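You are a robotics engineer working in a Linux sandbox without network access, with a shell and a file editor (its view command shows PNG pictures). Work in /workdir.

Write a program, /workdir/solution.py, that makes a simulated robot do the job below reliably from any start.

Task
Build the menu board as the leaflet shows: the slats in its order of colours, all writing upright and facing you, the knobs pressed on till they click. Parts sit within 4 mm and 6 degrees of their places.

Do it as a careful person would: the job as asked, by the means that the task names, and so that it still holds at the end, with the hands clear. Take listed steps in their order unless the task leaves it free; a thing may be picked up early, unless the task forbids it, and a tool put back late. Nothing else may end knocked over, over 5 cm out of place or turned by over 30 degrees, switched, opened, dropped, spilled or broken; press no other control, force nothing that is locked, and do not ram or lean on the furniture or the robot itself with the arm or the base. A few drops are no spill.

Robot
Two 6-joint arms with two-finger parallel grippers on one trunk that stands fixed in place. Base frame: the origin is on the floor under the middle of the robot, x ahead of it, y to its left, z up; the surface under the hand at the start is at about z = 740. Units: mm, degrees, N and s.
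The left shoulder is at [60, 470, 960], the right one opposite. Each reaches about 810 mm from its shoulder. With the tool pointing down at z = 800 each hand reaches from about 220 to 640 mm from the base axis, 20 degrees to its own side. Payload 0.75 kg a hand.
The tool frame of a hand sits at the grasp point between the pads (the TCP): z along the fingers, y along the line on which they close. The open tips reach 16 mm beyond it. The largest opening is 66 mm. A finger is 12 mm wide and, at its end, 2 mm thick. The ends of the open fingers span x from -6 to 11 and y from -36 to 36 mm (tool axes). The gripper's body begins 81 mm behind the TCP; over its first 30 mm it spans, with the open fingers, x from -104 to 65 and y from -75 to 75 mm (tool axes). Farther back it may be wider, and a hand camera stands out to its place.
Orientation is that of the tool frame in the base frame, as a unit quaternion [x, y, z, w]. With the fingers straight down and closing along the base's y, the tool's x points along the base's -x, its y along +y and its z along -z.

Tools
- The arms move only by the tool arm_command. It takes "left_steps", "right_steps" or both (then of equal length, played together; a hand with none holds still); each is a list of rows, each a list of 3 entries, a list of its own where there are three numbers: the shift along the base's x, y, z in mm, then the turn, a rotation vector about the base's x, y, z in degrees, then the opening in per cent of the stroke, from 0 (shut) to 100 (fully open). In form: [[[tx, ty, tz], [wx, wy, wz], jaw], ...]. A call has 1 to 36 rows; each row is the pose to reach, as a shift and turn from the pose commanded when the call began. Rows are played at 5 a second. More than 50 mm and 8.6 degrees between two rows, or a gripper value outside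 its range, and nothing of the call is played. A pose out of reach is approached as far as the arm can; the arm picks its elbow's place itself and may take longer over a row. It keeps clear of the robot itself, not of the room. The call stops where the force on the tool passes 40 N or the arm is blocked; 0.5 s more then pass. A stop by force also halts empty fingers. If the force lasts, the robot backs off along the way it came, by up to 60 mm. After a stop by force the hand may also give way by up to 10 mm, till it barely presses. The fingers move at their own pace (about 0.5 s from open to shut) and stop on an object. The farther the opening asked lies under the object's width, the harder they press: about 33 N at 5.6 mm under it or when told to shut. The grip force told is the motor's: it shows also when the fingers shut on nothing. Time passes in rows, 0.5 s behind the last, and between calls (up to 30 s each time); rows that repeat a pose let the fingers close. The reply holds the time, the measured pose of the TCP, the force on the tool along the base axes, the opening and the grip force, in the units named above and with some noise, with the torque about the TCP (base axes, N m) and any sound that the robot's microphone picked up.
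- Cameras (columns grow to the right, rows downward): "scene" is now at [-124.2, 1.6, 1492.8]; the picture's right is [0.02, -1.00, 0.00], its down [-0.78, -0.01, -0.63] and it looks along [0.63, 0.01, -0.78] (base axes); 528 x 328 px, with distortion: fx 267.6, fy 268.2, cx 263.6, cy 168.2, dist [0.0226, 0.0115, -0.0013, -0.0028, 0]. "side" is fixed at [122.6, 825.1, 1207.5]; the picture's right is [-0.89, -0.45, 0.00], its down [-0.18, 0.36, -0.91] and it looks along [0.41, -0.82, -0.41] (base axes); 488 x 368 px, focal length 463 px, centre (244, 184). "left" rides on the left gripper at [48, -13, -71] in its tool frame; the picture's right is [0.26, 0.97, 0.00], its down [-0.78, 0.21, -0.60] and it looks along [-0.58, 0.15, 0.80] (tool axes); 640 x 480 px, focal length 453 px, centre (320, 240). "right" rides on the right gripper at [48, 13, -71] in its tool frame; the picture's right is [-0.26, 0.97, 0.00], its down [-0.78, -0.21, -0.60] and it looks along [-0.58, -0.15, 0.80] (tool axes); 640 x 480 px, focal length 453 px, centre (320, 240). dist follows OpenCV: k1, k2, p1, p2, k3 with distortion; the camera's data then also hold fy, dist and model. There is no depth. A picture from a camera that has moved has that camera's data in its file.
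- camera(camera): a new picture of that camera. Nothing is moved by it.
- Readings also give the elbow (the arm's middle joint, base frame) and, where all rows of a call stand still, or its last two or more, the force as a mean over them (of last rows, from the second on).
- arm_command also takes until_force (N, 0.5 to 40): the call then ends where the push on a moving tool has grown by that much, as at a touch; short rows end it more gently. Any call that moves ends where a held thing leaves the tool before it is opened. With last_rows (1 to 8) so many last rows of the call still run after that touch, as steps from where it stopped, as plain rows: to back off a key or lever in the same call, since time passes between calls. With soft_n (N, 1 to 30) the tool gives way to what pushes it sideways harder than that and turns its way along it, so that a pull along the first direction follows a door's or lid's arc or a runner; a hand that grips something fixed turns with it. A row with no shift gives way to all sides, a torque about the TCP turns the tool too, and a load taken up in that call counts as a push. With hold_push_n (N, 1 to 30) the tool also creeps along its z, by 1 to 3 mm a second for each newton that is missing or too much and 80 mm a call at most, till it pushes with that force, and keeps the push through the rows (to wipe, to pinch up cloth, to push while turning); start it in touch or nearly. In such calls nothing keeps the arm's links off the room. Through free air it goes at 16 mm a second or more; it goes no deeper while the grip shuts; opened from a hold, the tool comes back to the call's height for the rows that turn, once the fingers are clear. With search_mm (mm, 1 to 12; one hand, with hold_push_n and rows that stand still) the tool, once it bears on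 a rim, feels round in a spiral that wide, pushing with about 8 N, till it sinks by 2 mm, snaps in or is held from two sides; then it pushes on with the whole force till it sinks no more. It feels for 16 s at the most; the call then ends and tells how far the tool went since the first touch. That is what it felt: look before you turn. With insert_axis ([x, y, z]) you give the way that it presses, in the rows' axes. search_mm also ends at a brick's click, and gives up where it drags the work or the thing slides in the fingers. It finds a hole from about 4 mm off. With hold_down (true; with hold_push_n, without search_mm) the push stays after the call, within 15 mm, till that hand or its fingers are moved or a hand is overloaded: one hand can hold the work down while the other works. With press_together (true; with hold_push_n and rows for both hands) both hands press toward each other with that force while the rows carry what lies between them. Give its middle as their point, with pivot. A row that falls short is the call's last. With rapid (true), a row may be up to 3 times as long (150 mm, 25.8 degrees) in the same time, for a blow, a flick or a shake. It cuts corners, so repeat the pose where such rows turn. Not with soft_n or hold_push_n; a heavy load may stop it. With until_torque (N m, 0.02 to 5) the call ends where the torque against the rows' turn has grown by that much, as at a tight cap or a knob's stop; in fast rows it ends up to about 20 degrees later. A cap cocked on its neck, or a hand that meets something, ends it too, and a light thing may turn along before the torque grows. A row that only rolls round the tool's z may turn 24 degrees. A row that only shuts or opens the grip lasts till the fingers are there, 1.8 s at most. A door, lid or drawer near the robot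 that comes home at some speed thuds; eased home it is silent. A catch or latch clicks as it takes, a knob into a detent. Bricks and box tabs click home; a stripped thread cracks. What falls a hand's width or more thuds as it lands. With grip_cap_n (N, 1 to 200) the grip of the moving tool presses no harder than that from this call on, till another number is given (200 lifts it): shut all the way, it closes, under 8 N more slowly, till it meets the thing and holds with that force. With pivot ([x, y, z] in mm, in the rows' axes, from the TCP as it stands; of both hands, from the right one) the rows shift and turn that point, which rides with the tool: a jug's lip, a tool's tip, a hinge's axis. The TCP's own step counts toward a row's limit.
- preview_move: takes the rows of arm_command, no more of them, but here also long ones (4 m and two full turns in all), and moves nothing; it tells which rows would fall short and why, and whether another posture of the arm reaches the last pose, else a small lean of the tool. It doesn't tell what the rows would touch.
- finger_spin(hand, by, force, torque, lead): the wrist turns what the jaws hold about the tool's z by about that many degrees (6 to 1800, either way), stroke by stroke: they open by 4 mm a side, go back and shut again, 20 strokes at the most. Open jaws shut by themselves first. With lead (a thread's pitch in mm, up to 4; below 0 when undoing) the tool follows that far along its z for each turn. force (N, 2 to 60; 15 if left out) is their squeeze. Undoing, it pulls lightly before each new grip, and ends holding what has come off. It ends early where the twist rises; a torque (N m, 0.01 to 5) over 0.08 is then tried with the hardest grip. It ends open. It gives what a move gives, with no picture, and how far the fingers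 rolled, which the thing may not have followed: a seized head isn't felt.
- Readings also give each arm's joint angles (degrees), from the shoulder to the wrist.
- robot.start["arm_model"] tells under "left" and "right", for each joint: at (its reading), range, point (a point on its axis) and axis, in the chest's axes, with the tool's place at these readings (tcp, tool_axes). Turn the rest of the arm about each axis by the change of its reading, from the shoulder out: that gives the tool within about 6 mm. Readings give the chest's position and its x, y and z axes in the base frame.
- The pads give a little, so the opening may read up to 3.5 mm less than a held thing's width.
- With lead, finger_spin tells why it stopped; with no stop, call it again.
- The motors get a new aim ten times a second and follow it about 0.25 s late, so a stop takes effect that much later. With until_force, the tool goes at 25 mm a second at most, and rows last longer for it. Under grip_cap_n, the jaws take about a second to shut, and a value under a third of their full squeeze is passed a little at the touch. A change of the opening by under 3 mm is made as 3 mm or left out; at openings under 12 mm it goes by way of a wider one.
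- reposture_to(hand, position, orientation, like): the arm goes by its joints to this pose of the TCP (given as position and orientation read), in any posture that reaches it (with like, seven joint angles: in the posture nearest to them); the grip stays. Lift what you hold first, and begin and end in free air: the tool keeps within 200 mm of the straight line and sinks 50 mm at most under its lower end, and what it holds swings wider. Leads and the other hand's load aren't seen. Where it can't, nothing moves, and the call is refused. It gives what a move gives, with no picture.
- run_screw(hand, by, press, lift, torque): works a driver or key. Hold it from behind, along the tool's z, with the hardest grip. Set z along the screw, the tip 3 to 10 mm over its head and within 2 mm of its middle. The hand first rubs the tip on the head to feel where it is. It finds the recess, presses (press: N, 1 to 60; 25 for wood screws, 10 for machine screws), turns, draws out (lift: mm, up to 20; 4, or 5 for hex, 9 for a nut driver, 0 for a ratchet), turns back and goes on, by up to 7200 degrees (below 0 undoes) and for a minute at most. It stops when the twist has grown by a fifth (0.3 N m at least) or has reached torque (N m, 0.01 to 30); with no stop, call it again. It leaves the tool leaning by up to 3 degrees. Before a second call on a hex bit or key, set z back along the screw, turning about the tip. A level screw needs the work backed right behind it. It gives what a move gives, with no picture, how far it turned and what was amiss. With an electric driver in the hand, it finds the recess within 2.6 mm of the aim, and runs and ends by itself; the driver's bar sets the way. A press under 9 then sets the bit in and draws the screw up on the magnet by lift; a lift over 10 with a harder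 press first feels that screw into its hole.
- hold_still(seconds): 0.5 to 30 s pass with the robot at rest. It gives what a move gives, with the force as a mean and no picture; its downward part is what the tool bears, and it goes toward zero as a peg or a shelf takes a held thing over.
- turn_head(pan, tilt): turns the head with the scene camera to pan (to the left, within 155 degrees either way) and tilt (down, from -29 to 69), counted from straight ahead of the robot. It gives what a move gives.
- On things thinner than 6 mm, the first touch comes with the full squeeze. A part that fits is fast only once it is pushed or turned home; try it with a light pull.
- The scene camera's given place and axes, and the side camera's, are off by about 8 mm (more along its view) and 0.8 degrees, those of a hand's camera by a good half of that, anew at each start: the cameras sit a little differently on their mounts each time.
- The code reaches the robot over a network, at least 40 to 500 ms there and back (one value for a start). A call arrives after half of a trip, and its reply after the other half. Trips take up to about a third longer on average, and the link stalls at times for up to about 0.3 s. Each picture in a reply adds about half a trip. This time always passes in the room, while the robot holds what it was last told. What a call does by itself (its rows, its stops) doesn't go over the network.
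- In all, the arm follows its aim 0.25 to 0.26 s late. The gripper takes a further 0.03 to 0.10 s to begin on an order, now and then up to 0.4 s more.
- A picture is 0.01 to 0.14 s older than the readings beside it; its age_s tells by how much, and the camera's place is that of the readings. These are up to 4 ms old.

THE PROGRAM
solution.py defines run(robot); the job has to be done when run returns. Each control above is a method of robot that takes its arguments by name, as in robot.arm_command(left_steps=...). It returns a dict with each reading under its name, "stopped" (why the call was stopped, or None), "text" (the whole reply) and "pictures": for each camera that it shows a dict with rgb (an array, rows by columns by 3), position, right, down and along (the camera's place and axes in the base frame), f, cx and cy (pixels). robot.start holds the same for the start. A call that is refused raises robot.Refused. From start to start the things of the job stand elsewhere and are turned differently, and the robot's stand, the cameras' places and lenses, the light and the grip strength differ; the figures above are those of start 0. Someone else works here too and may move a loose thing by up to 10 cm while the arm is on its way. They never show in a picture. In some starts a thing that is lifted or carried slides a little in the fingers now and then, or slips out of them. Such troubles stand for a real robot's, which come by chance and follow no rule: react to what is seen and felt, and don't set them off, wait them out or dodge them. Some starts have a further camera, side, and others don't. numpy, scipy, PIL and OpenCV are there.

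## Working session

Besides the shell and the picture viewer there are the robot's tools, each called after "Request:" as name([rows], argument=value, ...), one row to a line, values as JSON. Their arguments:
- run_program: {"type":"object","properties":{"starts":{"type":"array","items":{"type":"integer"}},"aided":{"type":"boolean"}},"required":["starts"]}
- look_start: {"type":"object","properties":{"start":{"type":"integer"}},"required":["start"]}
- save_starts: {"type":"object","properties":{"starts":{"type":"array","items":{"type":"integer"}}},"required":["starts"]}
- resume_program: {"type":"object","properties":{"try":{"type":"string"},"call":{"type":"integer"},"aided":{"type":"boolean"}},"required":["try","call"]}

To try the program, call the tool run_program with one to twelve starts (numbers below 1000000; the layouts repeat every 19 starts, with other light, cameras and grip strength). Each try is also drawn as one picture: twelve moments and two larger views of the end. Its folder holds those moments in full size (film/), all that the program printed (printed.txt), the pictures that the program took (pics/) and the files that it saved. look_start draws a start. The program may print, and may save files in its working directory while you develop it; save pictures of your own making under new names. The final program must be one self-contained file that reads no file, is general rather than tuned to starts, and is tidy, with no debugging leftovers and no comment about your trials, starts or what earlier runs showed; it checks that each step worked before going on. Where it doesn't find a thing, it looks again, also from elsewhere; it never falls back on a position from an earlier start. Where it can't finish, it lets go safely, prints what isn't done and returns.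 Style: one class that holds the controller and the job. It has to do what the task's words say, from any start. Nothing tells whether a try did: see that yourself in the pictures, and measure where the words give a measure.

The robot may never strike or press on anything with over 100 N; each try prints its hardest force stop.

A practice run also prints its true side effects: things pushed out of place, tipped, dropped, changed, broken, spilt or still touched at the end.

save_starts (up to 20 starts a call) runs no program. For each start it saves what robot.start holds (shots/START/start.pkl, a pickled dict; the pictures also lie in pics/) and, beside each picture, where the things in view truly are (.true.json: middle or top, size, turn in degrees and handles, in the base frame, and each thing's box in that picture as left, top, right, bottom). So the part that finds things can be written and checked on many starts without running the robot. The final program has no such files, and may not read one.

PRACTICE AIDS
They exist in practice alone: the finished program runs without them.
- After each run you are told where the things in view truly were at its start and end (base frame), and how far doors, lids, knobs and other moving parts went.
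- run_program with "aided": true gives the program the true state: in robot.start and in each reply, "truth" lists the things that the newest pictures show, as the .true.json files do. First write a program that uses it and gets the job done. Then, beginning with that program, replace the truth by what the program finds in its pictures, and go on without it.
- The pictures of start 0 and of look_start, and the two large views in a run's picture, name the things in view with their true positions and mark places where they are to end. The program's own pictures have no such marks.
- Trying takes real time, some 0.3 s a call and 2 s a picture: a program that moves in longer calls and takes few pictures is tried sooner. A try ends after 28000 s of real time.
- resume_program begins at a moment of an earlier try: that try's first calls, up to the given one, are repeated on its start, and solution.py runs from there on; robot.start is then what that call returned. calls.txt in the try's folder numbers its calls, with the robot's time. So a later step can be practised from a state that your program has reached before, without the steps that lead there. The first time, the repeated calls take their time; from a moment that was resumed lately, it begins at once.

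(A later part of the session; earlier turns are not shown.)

View /tmp/a.png

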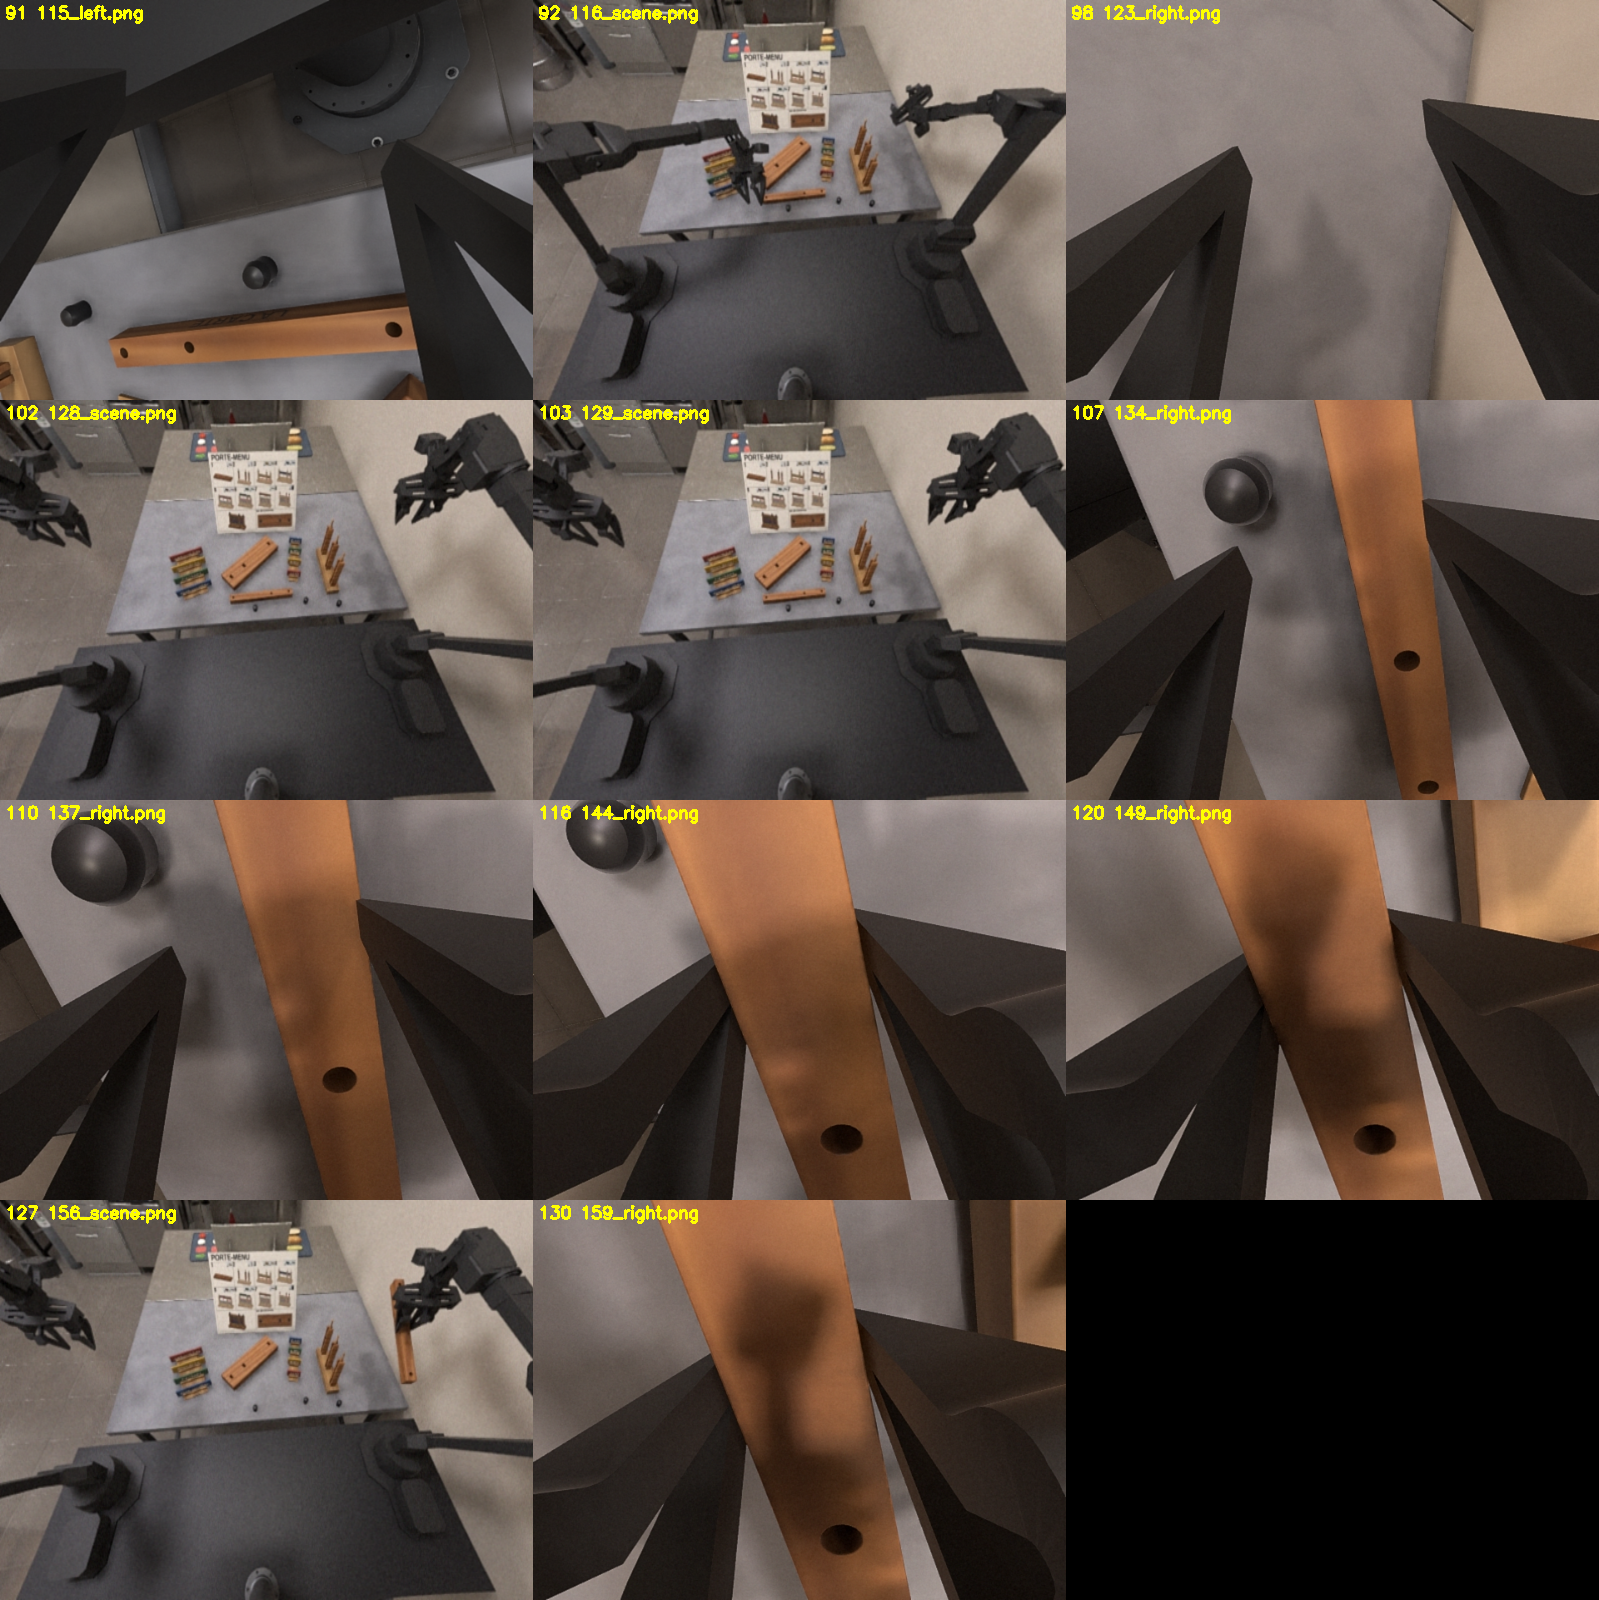

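```bash
cd /workdir; ls; ls dev src; wc -l src/*; cat src/a_geo.py
```

```text
dev
pics
runs
shots
solution.py
src
start0
dev:
a.jpg
a.png
b.png
ba.py
base.py
build.py
c.png
cal0.pkl
cal3.pkl
cal6.pkl
e1.py
e10.py
e11.py
e12.py
e2.py
e3.py
e3lib.py
e4.py
e5.py
e6.py
e7.py
e8.py
e9.py
ed.py
f.sh
fing.pkl
g.sh
geo.py
harness.py
kin.py
mock.py
mount0.pkl
mount3.pkl
mount6.pkl
o0.txt
o3.txt
o6.txt
pp.py
replay.py
res.sh
shapes.py
sheet.py
solution_v1.py
t1.py
t10.py
t11.py
t12.py
t13.py
t14.py
t15.py
t16.py
t17.py
t18.py
t19.py
t2.py
t20.py
t21.py
t22.py
t23.py
t24.py
t25.py
t26.py
t27.py
t28.py
t3.py
t4.py
t40.py
t41.py
t42.py
t43.py
t44.py
t45.py
t46.py
t5.py
t6.py
t7.py
t8.py
t9.py

src:
a_geo.py
b_est.py
c_find.py
d_move.py
e_hand.py
f_foot.py
z_run.py
  475 src/a_geo.py
  209 src/b_est.py
  212 src/c_find.py
  206 src/d_move.py
  269 src/e_hand.py
  311 src/f_foot.py
    4 src/z_run.py
 1686 total
"""Builds the menu board: foot, three posts, four pairs of slats, top rail and three knobs.

The parts' known shapes are fitted to the outlines in the pictures. One Kalman filter holds the parts' places together
with the errors of both arms and of the cameras, so every picture also calibrates the robot. Moves are planned against
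these estimates and corrected for the joints' friction. Lengths are in mm, angles in radians unless a name says otherwise.
"""
import collections
import contextlib
import itertools
from types import SimpleNamespace

import cv2
import numpy as np
from scipy.sparse.csgraph import dijkstra
from scipy.spatial import ConvexHull
from scipy.spatial.distance import cdist
from scipy.spatial.transform import Rotation

DEG = np.pi / 180
X, Y, Z = np.eye(3)
TABLE = 740.0
WOOD, YELLOW, BLUE, RED, GREEN, TINTED, DARK, PLAIN = range(8)
COLOURS = {YELLOW: "yellow", BLUE: "blue", RED: "red", GREEN: "green"}
HOLES = (-124.0, 45.0, 124.0)
SLOTS = (-90.0, -30.0, 30.0, 90.0)
PADS, TIPS = (3.0, 0.0, 10.0), (3.6, 0.0, 17.5)  # the middle of the pads and of the fingertips in the tool frame
STANDS = {"foot": 15, "rail": 13, "knob": 13, "leaflet": 39}
HOVER = collections.defaultdict(lambda: 55, post=85)  # from how high a hand comes down on a thing
BOTTOM = {"post": -93, "dish": -16, "price": -16, "rail": -13, "knob": -13}
BANDS = [[(x, -0.1, z - 0.16 * (x + 213)) for x in range(-228, -197, 3)] for z in (-8.2, 0.8, 9.8, 18.8)]  # the slats in the leaflet's last drawing
RIM = {"post": 15, "dish": 144, "price": 144, "rail": 181, "knob": 181}  # where a part first meets its seat, over the foot's middle


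class Record(SimpleNamespace):
    """Named values, compared by identity."""
    __eq__, __hash__ = object.__eq__, object.__hash__


class Failed(Exception):
    """A step did not work."""


# ---------------------------------------------------------------- frames

def rot(vector):
    return Rotation.from_rotvec(vector).as_matrix()


def rotvec(R):
    return Rotation.from_matrix(R).as_rotvec()


def frame(p=(0, 0, 0), R=np.eye(3)):
    """Homogeneous frame(s); p and R may be stacks."""
    p = np.asarray(p, float)
    T = np.zeros(np.broadcast_shapes(p.shape[:-1], R.shape[:-2]) + (4, 4))
    T[..., :3, :3], T[..., :3, 3], T[..., 3, 3] = R, p, 1
    return T


def turn(axis, angle):
    return frame(R=rot(np.multiply.outer(angle, axis)))


def inv(T):
    R = np.swapaxes(T[..., :3, :3], -1, -2)
    return frame(-(R @ T[..., :3, 3:])[..., 0], R)


def apply(T, points):
    return np.asarray(points, float) @ np.swapaxes(T[..., :3, :3], -1, -2) + T[..., None, :3, 3]


def adjoint(T):
    """Takes a small shift and turn in T's own axes to a twist about the base origin."""
    R = T[:3, :3]
    return np.block([[R, np.cross(T[:3, 3], R.T).T], [np.zeros((3, 3)), R]])


def apart(A, B):
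    """Distance and angle between two frames."""
    return np.linalg.norm(A[:3, 3] - B[:3, 3]), np.linalg.norm(rotvec(A[:3, :3] @ B[:3, :3].T))


def between(A, B, share):
    """Frames on the straight way from A to B."""
    share = np.asarray(share, float)[:, None]
    return frame(A[:3, 3] + share * (B - A)[:3, 3], rot(share * rotvec(B[:3, :3] @ A[:3, :3].T)) @ A[:3, :3])


def heading(T):
    return np.arctan2(T[1, 0], T[0, 0])


def wrap(angle):
    return (angle + np.pi) % (2 * np.pi) - np.pi


def spread(shift, degrees):
    """Standard deviations of a pose along and about its own axes."""
    return np.r_[np.broadcast_to(shift, 3), np.broadcast_to(degrees, 3) * DEG]


# ---------------------------------------------------------------- shapes

def solid(points, paint):
    points = np.array(points, float)
    hull = ConvexHull(points)
    faces = hull.equations
    edges = [(*np.delete(hull.simplices[f], k), f, g) for f, near in enumerate(hull.neighbors)
             for k, g in enumerate(near) if g > f and faces[f, :3] @ faces[g, :3] < 0.99999]
    middle = (points.min(0) + points.max(0)) / 2
    return Record(points=points, faces=faces, edges=np.array(edges), planes=np.unique(faces.round(6), axis=0), paint=paint,
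                  middle=middle, half=points.max(0) - middle, radius=np.linalg.norm(points - middle, axis=1).max())


def box(x, y, z, paint, bevel=0.0):
    corners = np.array(list(itertools.product(x, y, z)), float)
    if bevel:
        inward = np.sign(corners.mean(0) - corners) * bevel
        corners = np.vstack([corners + inward * axes for axes in 1 - np.eye(3)])
    return solid(corners, paint)


def round_solid(profile, paint, x=0.0):
    angles = np.arange(16) * np.pi / 8
    return solid([(x + r * np.cos(a), r * np.sin(a), z) for r, z in profile for a in angles], paint)


def shape(kind, paint=None):
    """The convex solids of a thing in its own frame: x along its length, z up, the writing towards -y."""
    if kind == "foot":
        return [box((-150, 150), (-45, 45), (-15, 15), WOOD, 1.5)] + [box((x - 6.7, x + 6.7), (-9.5, 9.5), (15, 15.05), DARK) for x in HOLES]
    if kind == "rail":
        return [box((-140, 140), (-14, 14), (-13, 13), WOOD, 0.4)] + [round_solid([(5.2, 13), (5.2, 13.05)], DARK, x) for x in HOLES]
    if kind == "post":
        cheek = ((12, -73), (12, 55.8), (5.5, 55.8), (3.75, 49.8), (3.75, -73))
        return [solid([(x, side * y, z) for x in (-12, 12) for y, z in cheek], WOOD) for side in (-1, 1)] + [
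            box((-5.5, 5.5), (-3.75, 3.75), (-73, 55.8), WOOD), round_solid([(4, 55.8), (4, 91), (2.5, 93)], WOOD),
            box((-6, 6), (-9, 9), (-93, -73), WOOD)]
    if kind == "knob":
        return [round_solid([(10.35, -13), (10.35, -2.7)], DARK), round_solid([(10.35, -2.7), (11.25, 3.2), (9.4, 10), (3, 12.6)], DARK)]
    if kind in ("dish", "price"):
        half = 77.5 if kind == "dish" else 32.5
        return [box((-half, half), (-3, 3), (-16, 16), paint)]
    if kind == "leaflet":
        drawings = (itertools.product((-90.7, 90.7), (-27.8, 27.8)), ((-242.3, 35.5), (-160.3, 23.8), (-162.7, -17.2), (-241.7, -7.2)),
                    ((-250, -19.8), (-249.7, -12.8), (-242, -6.5), (-154, -16.8), (-154.3, -24.5), (-164.7, -34.5)))
        return [box((-314, 106), (0, 120), (-45.5, 251.5), PLAIN)] + [solid([(x, y, z) for x, z in corners for y in (-0.05, 0)], WOOD) for corners in drawings]
    if kind == "post rack":
        return [box((-28, 28), (-110, 110), (0, 26), WOOD)]
    width = (-54.2, 54.2) if kind == "dish rack" else (-22.5, 22.5)
    return [box(width, (-115, 115), (0, 5), paint)] + [box(width, (y - 11.65, y + 11.65), (5, 15.2), paint) for y in SLOTS]


def corners_of(solids):
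    points = np.vstack([body.points for body in solids])
    return np.array(list(itertools.product(*zip(points.min(0), points.max(0)))))


def standing(kind):
    """A thing's frame when it stands on a spot of the table."""
    return frame(STANDS.get(kind, 0) * Z) @ turn(X, -30 * DEG * (kind == "leaflet"))


def fan(point, turns, leans):
    """Frames at a point that look down, turned about the vertical and leant about their y (degrees)."""
    return np.array([frame(point, rot(a * DEG * Z) @ rot((180 + lean) * DEG * Y)) for a in turns for lean in leans])


def holds(kind):
    """Ways to hold a thing: the frames between the pads in its own frame, a cost for each, and the width held."""
    if kind == "post":
        pads = np.vstack([fan((0, 0, z), (0, 90, 180, 270), range(-60, 61, 10)) for z in (26, 32)])
        return pads, 20 * np.abs(pads[:, 0, 1]) + 2 * (pads[:, 2, 3] - 26), 24
    if kind == "knob":  # leant the other way, the camera would look along the knob, whose flank then mirrors the table
        return fan((0, 0, 3), range(0, 360, 15), range(-50, 1, 10)), 0, 22
    if kind == "rail":
        pads = np.vstack([fan((x, 0, z), (0, 180), range(-60, 61, 10)) for x in (0, -15, 15) for z in (2, 6)])
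        x, _, z = np.moveaxis(apply(inv(pads), [(x, 0, 13) for x in HOLES]), -1, 0)
        blind = (np.abs(np.arctan2(45 - x, 81 + z) - 36 * DEG) > 22 * DEG).all(1)  # no hole in the camera's view
        return pads, 2 * np.abs(pads[:, 0, 3]) + 2 * (pads[:, 2, 3] - 2) + 40 * blind, 28
    pads = np.vstack([fan((x, 0, 10.5), (0, 180), range(-40, 41, 5)) for x in ((0, -20, 20) if kind == "dish" else (0,))])
    return pads, 0.2 * np.abs(pads[:, 0, 3]), 6


def on_table(x, y, yaw, height):
    return frame(np.stack(np.broadcast_arrays(x, y, TABLE + height), -1)) @ turn(Z, yaw)


def footing(T):
    """The x, y and yaw of a thing on the table."""
    return T[0, 3], T[1, 3], heading(T)


def wheeled(pose, end, drive, spin):
    """The foot's x, y and yaw after the held end has moved it as friction allows: along itself, or round a point past its middle."""
    x, y, yaw = pose
    ahead, back = drive - 65 * end, 65 * end
    return x + ahead * np.cos(yaw) + back * np.cos(yaw + spin), y + ahead * np.sin(yaw) + back * np.sin(yaw + spin), yaw + spin


def finger_shapes(gap):
    """Both fingers in the tool frame: a wedge each, and the bulge at its root."""
    wedge = [(x, y, 17.5) for x in (-1.4, 8.6) for y in (0.05, 1.75)] + [(-21.9, 5.75, -40), (-21.9, 26.9, -40), (24.85, 5.75, -40), (20.15, 26.9, -40)]
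    bulge = [(x, y, z) for x, z in ((24, -40), (27, -45), (27, -52), (20, -62), (-24, -62), (-24, -40)) for y in (5.5, 42)]
    return [solid([(x, side * (gap / 2 + y), z) for x, y, z in points], paint)
            for side in (-1, 1) for points, paint in ((wedge, DARK), (bulge, PLAIN))]


def chain(start, end):
    """Overlapping balls (x, y, z, radius) from one ball to another."""
    start, end = np.array(start, float), np.array(end, float)
    length, balls, share = np.linalg.norm((end - start)[:3]), [end], 0.0
    while share < 1:
        balls.append(start + share * (end - start))
        share += max(1.1 * balls[-1][3], 3.5) / length
    return balls


def gripper_balls(gap, side):
    """The gripper with its two cameras, as balls in the tool frame."""
    finger = sum((chain((x, 1.2, 15.5, 1.6), root) for x, root in (
        (0, (-17, 10, -40, 5.5)), (0, (-17, 22, -40, 5.5)), (7.2, (20, 10, -40, 5.5)), (7.2, (16, 22, -40, 5.5)), (3.6, (1.5, 16, -40, 11)))), [])
    finger = np.array(finger + chain((-14, 15, -51, 12), (16, 15, -51, 12)) + chain((-13, 31, -53, 12), (15, 31, -53, 12))) + (0, gap / 2, 0, 0)
    half = chain((-9, 0, -78, 16), (-9, 60, -78, 16)) + chain((9, 0, -78, 16), (9, 60, -78, 16)) + chain((-82, 7, -106, 23), (-30, 5, -125, 15))
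    body = chain((-6, 0, -112, 34), (-6, 0, -200, 38)) + chain((54, 13 * side, -73, 15), (20, 0, -97, 7))
    return np.vstack([np.vstack([finger, half]) * (1, mirror, 1, 1) for mirror in (-1, 1)] + body)


def thing_balls(solids):
    """Balls along the edges of the box round a thing."""
    lines = [np.linspace(a, b, int(np.abs(a - b).max() / 9) + 2) for a, b in itertools.combinations(corners_of(solids), 2) if (a != b).sum() == 1]
    return np.pad(np.unique(np.vstack(lines), axis=0), ((0, 0), (0, 1)), constant_values=1)


def carried(T, balls):
    """The balls, given in the frame(s) T, in the room."""
    centres = apply(T, balls[:, :3])
    return np.concatenate([centres, np.broadcast_to(balls[:, 3:], centres.shape[:-1] + (1,))], -1)


# ---------------------------------------------------------------- pictures

def camera_frame(data):
    return frame(data["position"], Rotation.from_matrix(np.column_stack([data["right"], data["down"], data["along"]])).as_matrix())


def ramp(value, low, high):
    return np.clip((value - low) / (high - low), 0, 1)


def colour_cast(view):
    """Log colour ratios of the table's grey; nan where little of it shows."""
    spots = grid(range(280, 700, 5), range(-520, 460, 5))
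    pixels = pixels_at(view, np.moveaxis(cv2.blur(view.rgb, (3, 3)), 2, 0), spots[in_picture(view, *project(view, spots))]).T + 4
    ratios = np.log(pixels[:, ::2] / pixels[:, 1:2])[pixels.mean(1) > 60]
    grey = np.zeros(2)
    for radius in (0.25, 0.12, 0.07, 0.07):
        near = np.linalg.norm(ratios - grey, axis=1) < radius
        grey = np.median(ratios[near], axis=0) if near.sum() > 100 else np.full(2, np.nan)
    return grey


def paint_maps(rgb, grey):
    """For each paint, how much each pixel looks like it."""
    image = cv2.GaussianBlur(rgb, (0, 0), 0.8) + 4
    u = np.log(image[..., 0] / image[..., 1]) - np.float32(grey[0])
    v = np.log(image[..., 2] / image[..., 1]) - np.float32(grey[1])
    light = image.mean(2)
    strength, hue = np.hypot(u, v) * ramp(light, 10, 34), np.degrees(np.arctan2(v, u))
    bands = ((-51, 18, 0.2, 0.36), (-80, 11, 0.4, 0.6), (125, 35, 0.08, 0.2), (-8, 22, 0.25, 0.45), (-135, 32, 0.15, 0.3))
    maps = [ramp(np.abs((hue - middle + 180) % 360 - 180), half + 4, half - 4) * ramp(strength, low, high) for middle, half, low, high in bands]
    tinted = cv2.dilate(np.max(maps, axis=0), np.ones((3, 3)))
    return np.stack(maps + [tinted, -np.log(light) / 0.7]).astype(np.float32)


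def project(view, points):
    """Pixels and depths of points."""
    local = (points - view.T[:3, 3]) @ view.T[:3, :3]
    x, y = np.moveaxis(local[..., :2] / np.maximum(local[..., 2:], 1.0), -1, 0)
    if view.dist is not None:
        k1, k2, p1, p2, k3 = view.dist
        r2 = np.minimum(x * x + y * y, 3)
        gain = 1 + r2 * (k1 + r2 * (k2 + r2 * k3))
        x, y = x * gain + 2 * p1 * x * y + p2 * (r2 + 2 * x * x), y * gain + p1 * (r2 + 2 * y * y) + 2 * p2 * x * y
    return np.stack([x, y], -1) * view.f + view.centre, local[..., 2]


def pixel_motion(view, points):
    """How the points' pixels move under a twist about the base origin, (n, 2, 6)."""
    local = (points - view.T[:3, 3]) @ view.T[:3, :3]
    slope = (view.T[:3, :2].T - (local[:, :2] / local[:, 2:])[:, :, None] * view.T[:3, 2]) * (view.f / local[:, 2:])[:, :, None]
    return np.concatenate([slope, np.cross(points[:, None], slope)], 2)


def in_picture(view, px, depth, border=5):
    return (depth > 20) & (px >= border).all(-1) & (px < np.array(view.size) - border).all(-1)


def pixels_at(view, image, points):
    column, row = project(view, points)[0].round().astype(int).T
    return image[..., row, column]


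def cast(eye, rays, placed):
    """Distance (in ray lengths) and index of the first solid that each ray meets."""
    nearest, which = np.full(len(rays), np.inf), np.full(len(rays), -1)
    unit = rays / np.linalg.norm(rays, axis=1, keepdims=True)
    for k, (body, T) in enumerate(placed):
        origin = (eye - T[:3, 3]) @ T[:3, :3]
        towards = T[:3, :3] @ (body.middle - origin)
        i = np.flatnonzero(towards @ towards - np.maximum(unit @ towards, 0) ** 2 < body.radius ** 2)
        if len(i):
            slope = rays[i] @ (T[:3, :3] @ body.planes[:, :3].T)
            t = -(body.planes[:, :3] @ origin + body.planes[:, 3]) / np.where(np.abs(slope) < 1e-9, 1e-9, slope)
            enter, leave = np.where(slope < 0, t, -np.inf).max(1), np.where(slope >= 0, t, np.inf).min(1)
            hit = (enter < leave) & (enter > 0) & (enter < nearest[i])
            nearest[i[hit]], which[i[hit]] = enter[hit], k
    return nearest, which


def behind_balls(eye, points, balls, beyond=0.0):
    """Which points are covered by one of the balls (x, y, z, radius) that lies less than `beyond` past them."""
    rays = points - eye
    length = np.linalg.norm(rays, axis=-1, keepdims=True)
    towards = balls[:, :3] - eye
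    along = (rays / length) @ towards.T
    return (((towards ** 2).sum(1) - along ** 2 < balls[:, 3] ** 2) & (along > 0) & (along < length + beyond)).any(-1)


def some(edges, chosen):
    return Record(**{name: value[chosen] for name, value in vars(edges).items()})


def outline(view, placed, spacing, border=5):
    """Points, `spacing` pixels apart, on the visible outlines where a solid stands against another paint."""
    eye, rows = view.T[:3, 3], [np.zeros((0, 7))]
    for k, (body, T) in enumerate(placed):
        facing = body.faces[:, :3] @ ((eye - T[:3, 3]) @ T[:3, :3]) + body.faces[:, 3] > 0
        rim = body.edges[facing[body.edges[:, 2]] != facing[body.edges[:, 3]]]
        if body.paint == PLAIN or not len(rim):
            continue
        corners = apply(T, body.points) - eye
        a, b = corners[rim[:, 0]], corners[rim[:, 1]]
        side = np.cross(a, b)
        size = np.linalg.norm(side, axis=1) + 1e-9
        pixels = view.f[0] * size / np.linalg.norm(a + b, axis=1) * 2 / np.maximum((a + b) @ view.T[:3, 2] / 2, 40)
        count = (pixels / spacing + np.arange(len(rim)) * 0.618 % 1).astype(int)
        i = np.repeat(np.arange(len(rim)), count)
        share = (np.arange(len(i)) - (np.cumsum(count) - count)[i] + 0.5) / count[i]
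        side *= (-np.sign(side @ (corners.mean(0))) / size)[:, None]
        rows.append(np.column_stack([eye + a[i] + share[:, None] * (b - a)[i], side[i], np.full(len(i), k)]))
    rows = np.vstack(rows)
    px, depth = project(view, rows[:, :3])
    shown = in_picture(view, px, depth, border)
    rows, depth = rows[shown], depth[shown]
    points, side, index = rows[:, :3], rows[:, 3:6], rows[:, 6].astype(int)
    normal = side @ view.T[:3, :2]
    normal /= np.linalg.norm(normal, axis=1, keepdims=True)
    pixel = side * (depth / view.f[0])[:, None]
    paints = np.array([body.paint for body, _ in placed] + [-1])
    _, inner = cast(eye, points - 1.5 * pixel - eye, placed)
    distance, outer = cast(eye, points + 3 * pixel - eye, placed)
    edges = Record(points=points, normal=normal, solid=index, paint=paints[index], depth=depth)
    return some(edges, (inner == index) & (distance > 0.97) & (paints[outer] != paints[index]))


def contrast(view, edges, px, width):
    """How much more of its paint lies just inside than just outside of each outline point, for stacks of trial pixels."""
    def paint_at(where):
        column, row = (np.clip(where[..., k] + 0.5, 0, view.size[k] - 1).astype(int) for k in (0, 1))
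        return view.maps[edges.paint, row, column]
    return np.clip(paint_at(px - width * edges.normal) - paint_at(px + width * edges.normal), -0.5, 1)


def scan(view, placed, spots, turns, width):
    """How well solids that are placed round the origin fit the picture, when moved to each spot with each turn."""
    distance = np.linalg.norm(spots - view.T[:3, 3], axis=1).mean()
    cells = np.unique((spots - spots.min(0)) // (distance / 3.5), axis=0, return_inverse=True)[1].ravel()
    scores = np.zeros((len(spots), len(turns)))
    for cell, k in itertools.product(range(cells.max() + 1), range(len(turns))):
        middle = spots[cells == cell].mean(0)
        there = frame(middle, rot(turns[k] * Z))
        edges = outline(view, [(body, there @ T) for body, T in placed], view.spacing / 1.5, -300)
        edges = some(edges, slice(None, None, len(edges.paint) // 110 + 1))
        px, depth = project(view, edges.points + (spots[cells == cell] - middle)[:, None])
        fit = contrast(view, edges, px, max(width * view.f[0] / distance, 1.3)) * in_picture(view, px, depth)
        scores[cells == cell, k] = fit.sum(1) / max(len(edges.paint), 6)
    return scores


def grid(xs, ys, z=TABLE):
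    return np.array(list(itertools.product(xs, ys, [z])), float)


def edge_offsets(view, edges, px, reach):
    """How far along its normal, within `reach` pixels, each outline point finds its edge; nan where there is none."""
    def sample(image, where):
        where = where.astype(np.float32)
        return cv2.remap(image, where[..., 0], where[..., 1], cv2.INTER_LINEAR, borderMode=cv2.BORDER_REPLICATE)
    span = np.ceil(reach.max()) + 4
    steps = np.arange(-span, span + 0.1, 0.5)
    line = px[:, None] + steps[:, None] * edges.normal[:, None]
    profile = np.zeros(line.shape[:2], np.float32)
    for paint in np.unique(edges.paint):
        profile[edges.paint == paint] = sample(view.maps[paint], line[edges.paint == paint])
    broad, sharp = np.zeros_like(profile), np.zeros_like(profile)
    broad[:, 4:-4], sharp[:, 2:-2] = profile[:, :-8] - profile[:, 8:], profile[:, :-4] - profile[:, 4:]
    share = steps / reach[:, None]
    best = ((np.minimum(broad, 1) + 0.5 * np.minimum(sharp, 1)) * (1 - 0.3 * share ** 2) * (np.abs(share) <= 1)).argmax(1).clip(7, len(steps) - 8)
    each = np.arange(len(best))
    window = line[each[:, None], best[:, None] + np.arange(-5, 6)]
    tangent = edges.normal[:, None, ::-1] * (1, -1)
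    colours = sum(sample(view.rgb, window + k * tangent) for k in (-1.5, 0, 1.5)) / 3
    change = colours[:, :2].mean(1) - colours[:, -2:].mean(1)
    slope = np.einsum("nkc,nc->nk", colours[:, :-1] - colours[:, 1:], change)
    slope = np.maximum(slope - 0.35 * slope.max(1, keepdims=True), 0)
    offset = steps[best] + 0.5 * (slope @ (np.arange(10) - 4.5)) / (slope.sum(1) + 1e-6)
    return np.where((broad[each, best] > 0.4) & (np.linalg.norm(change, axis=1) > 8), offset, np.nan)


# ---------------------------------------------------------------- arms

UPPER_ARM, FOREARM, HAND = 305.9, 300.0, 199.8
CROOK = np.arctan2(60, 300)
LOWEST = np.array([-150, -95, 22, -170, 9, -171]) * DEG
HIGHEST = np.array([150, 67, 155, 170, 121, 171]) * DEG
SWEEP = np.array([520, 480, 380, 220, 220, 110])  # mm that the gripper goes per radian of each joint
PARKED = np.array([0, -25, 110, 0, 85, 0]) * DEG


def forward(q, stretch=(0, 0)):
    """For joint angles (n, 6): the tool frames, and a point on and the direction of each joint's axis, from the shoulder."""
    links = ((Z, 0 * Z), (Y, (UPPER_ARM + stretch[0]) * np.array([np.sin(CROOK), 0, np.cos(CROOK)])),
             (Y, (FOREARM + stretch[1]) * Z), (Z, 0 * Z), (Y, 0 * Z), (Z, HAND * Z))
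    R, p, points, axes = np.eye(3), np.zeros((len(q), 3)), [], []
    for angle, (axis, link) in zip(q.T, links):
        R = R @ rot(angle[:, None] * axis)
        points.append(p)
        axes.append(R @ axis)
        p = p + R @ link
    return frame(p, R), np.stack(points, 1), np.stack(axes, 1)


def inverse(T, stretch=(0, 0)):
    """Joint angles, elbow up, for tool frames (n, 4, 4) given from the shoulder; out of reach, the arm is straight."""
    upper, fore = UPPER_ARM + stretch[0], FOREARM + stretch[1]
    wrist = T[:, :3, 3] - HAND * T[:, :3, 2]
    waist, far = np.arctan2(wrist[:, 1], wrist[:, 0]), np.linalg.norm(wrist, axis=1)
    slope = np.arccos(wrist[:, 2] / far)
    raised = slope - np.arccos(np.clip((upper ** 2 + far ** 2 - fore ** 2) / (2 * upper * far), -1, 1)) - CROOK
    lowered = slope + np.arccos(np.clip((fore ** 2 + far ** 2 - upper ** 2) / (2 * fore * far), -1, 1))
    M = rot(-lowered[:, None] * Y) @ rot(-waist[:, None] * Z) @ T[:, :3, :3]
    return np.column_stack([waist, raised, lowered - raised, np.arctan2(M[:, 1, 2], M[:, 0, 2]),
                            np.arccos(np.clip(M[:, 2, 2], -1, 1)), np.arctan2(M[:, 2, 1], -M[:, 2, 0])])


def weight_levers(q):
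    """The lever (in metres) of the hand's weight about each joint."""
    T, points, axes = forward(q)
    return -np.cross(axes, apply(T, [(-10, 0, -120)]) - points)[..., 2] / 1000


def slack(q):
    """The angle left to the nearest joint limit."""
    return np.minimum(q - LOWEST, HIGHEST - q).min(-1)


def strain(q):
    """A cost for postures near a limit, a straight elbow or a straight wrist."""
    near = np.maximum(np.array([10, 10, 25, 15, 25, 15]) - np.minimum(q - LOWEST, HIGHEST - q) / DEG, 0)
    return 0.05 * (near ** 2).sum(-1)
```

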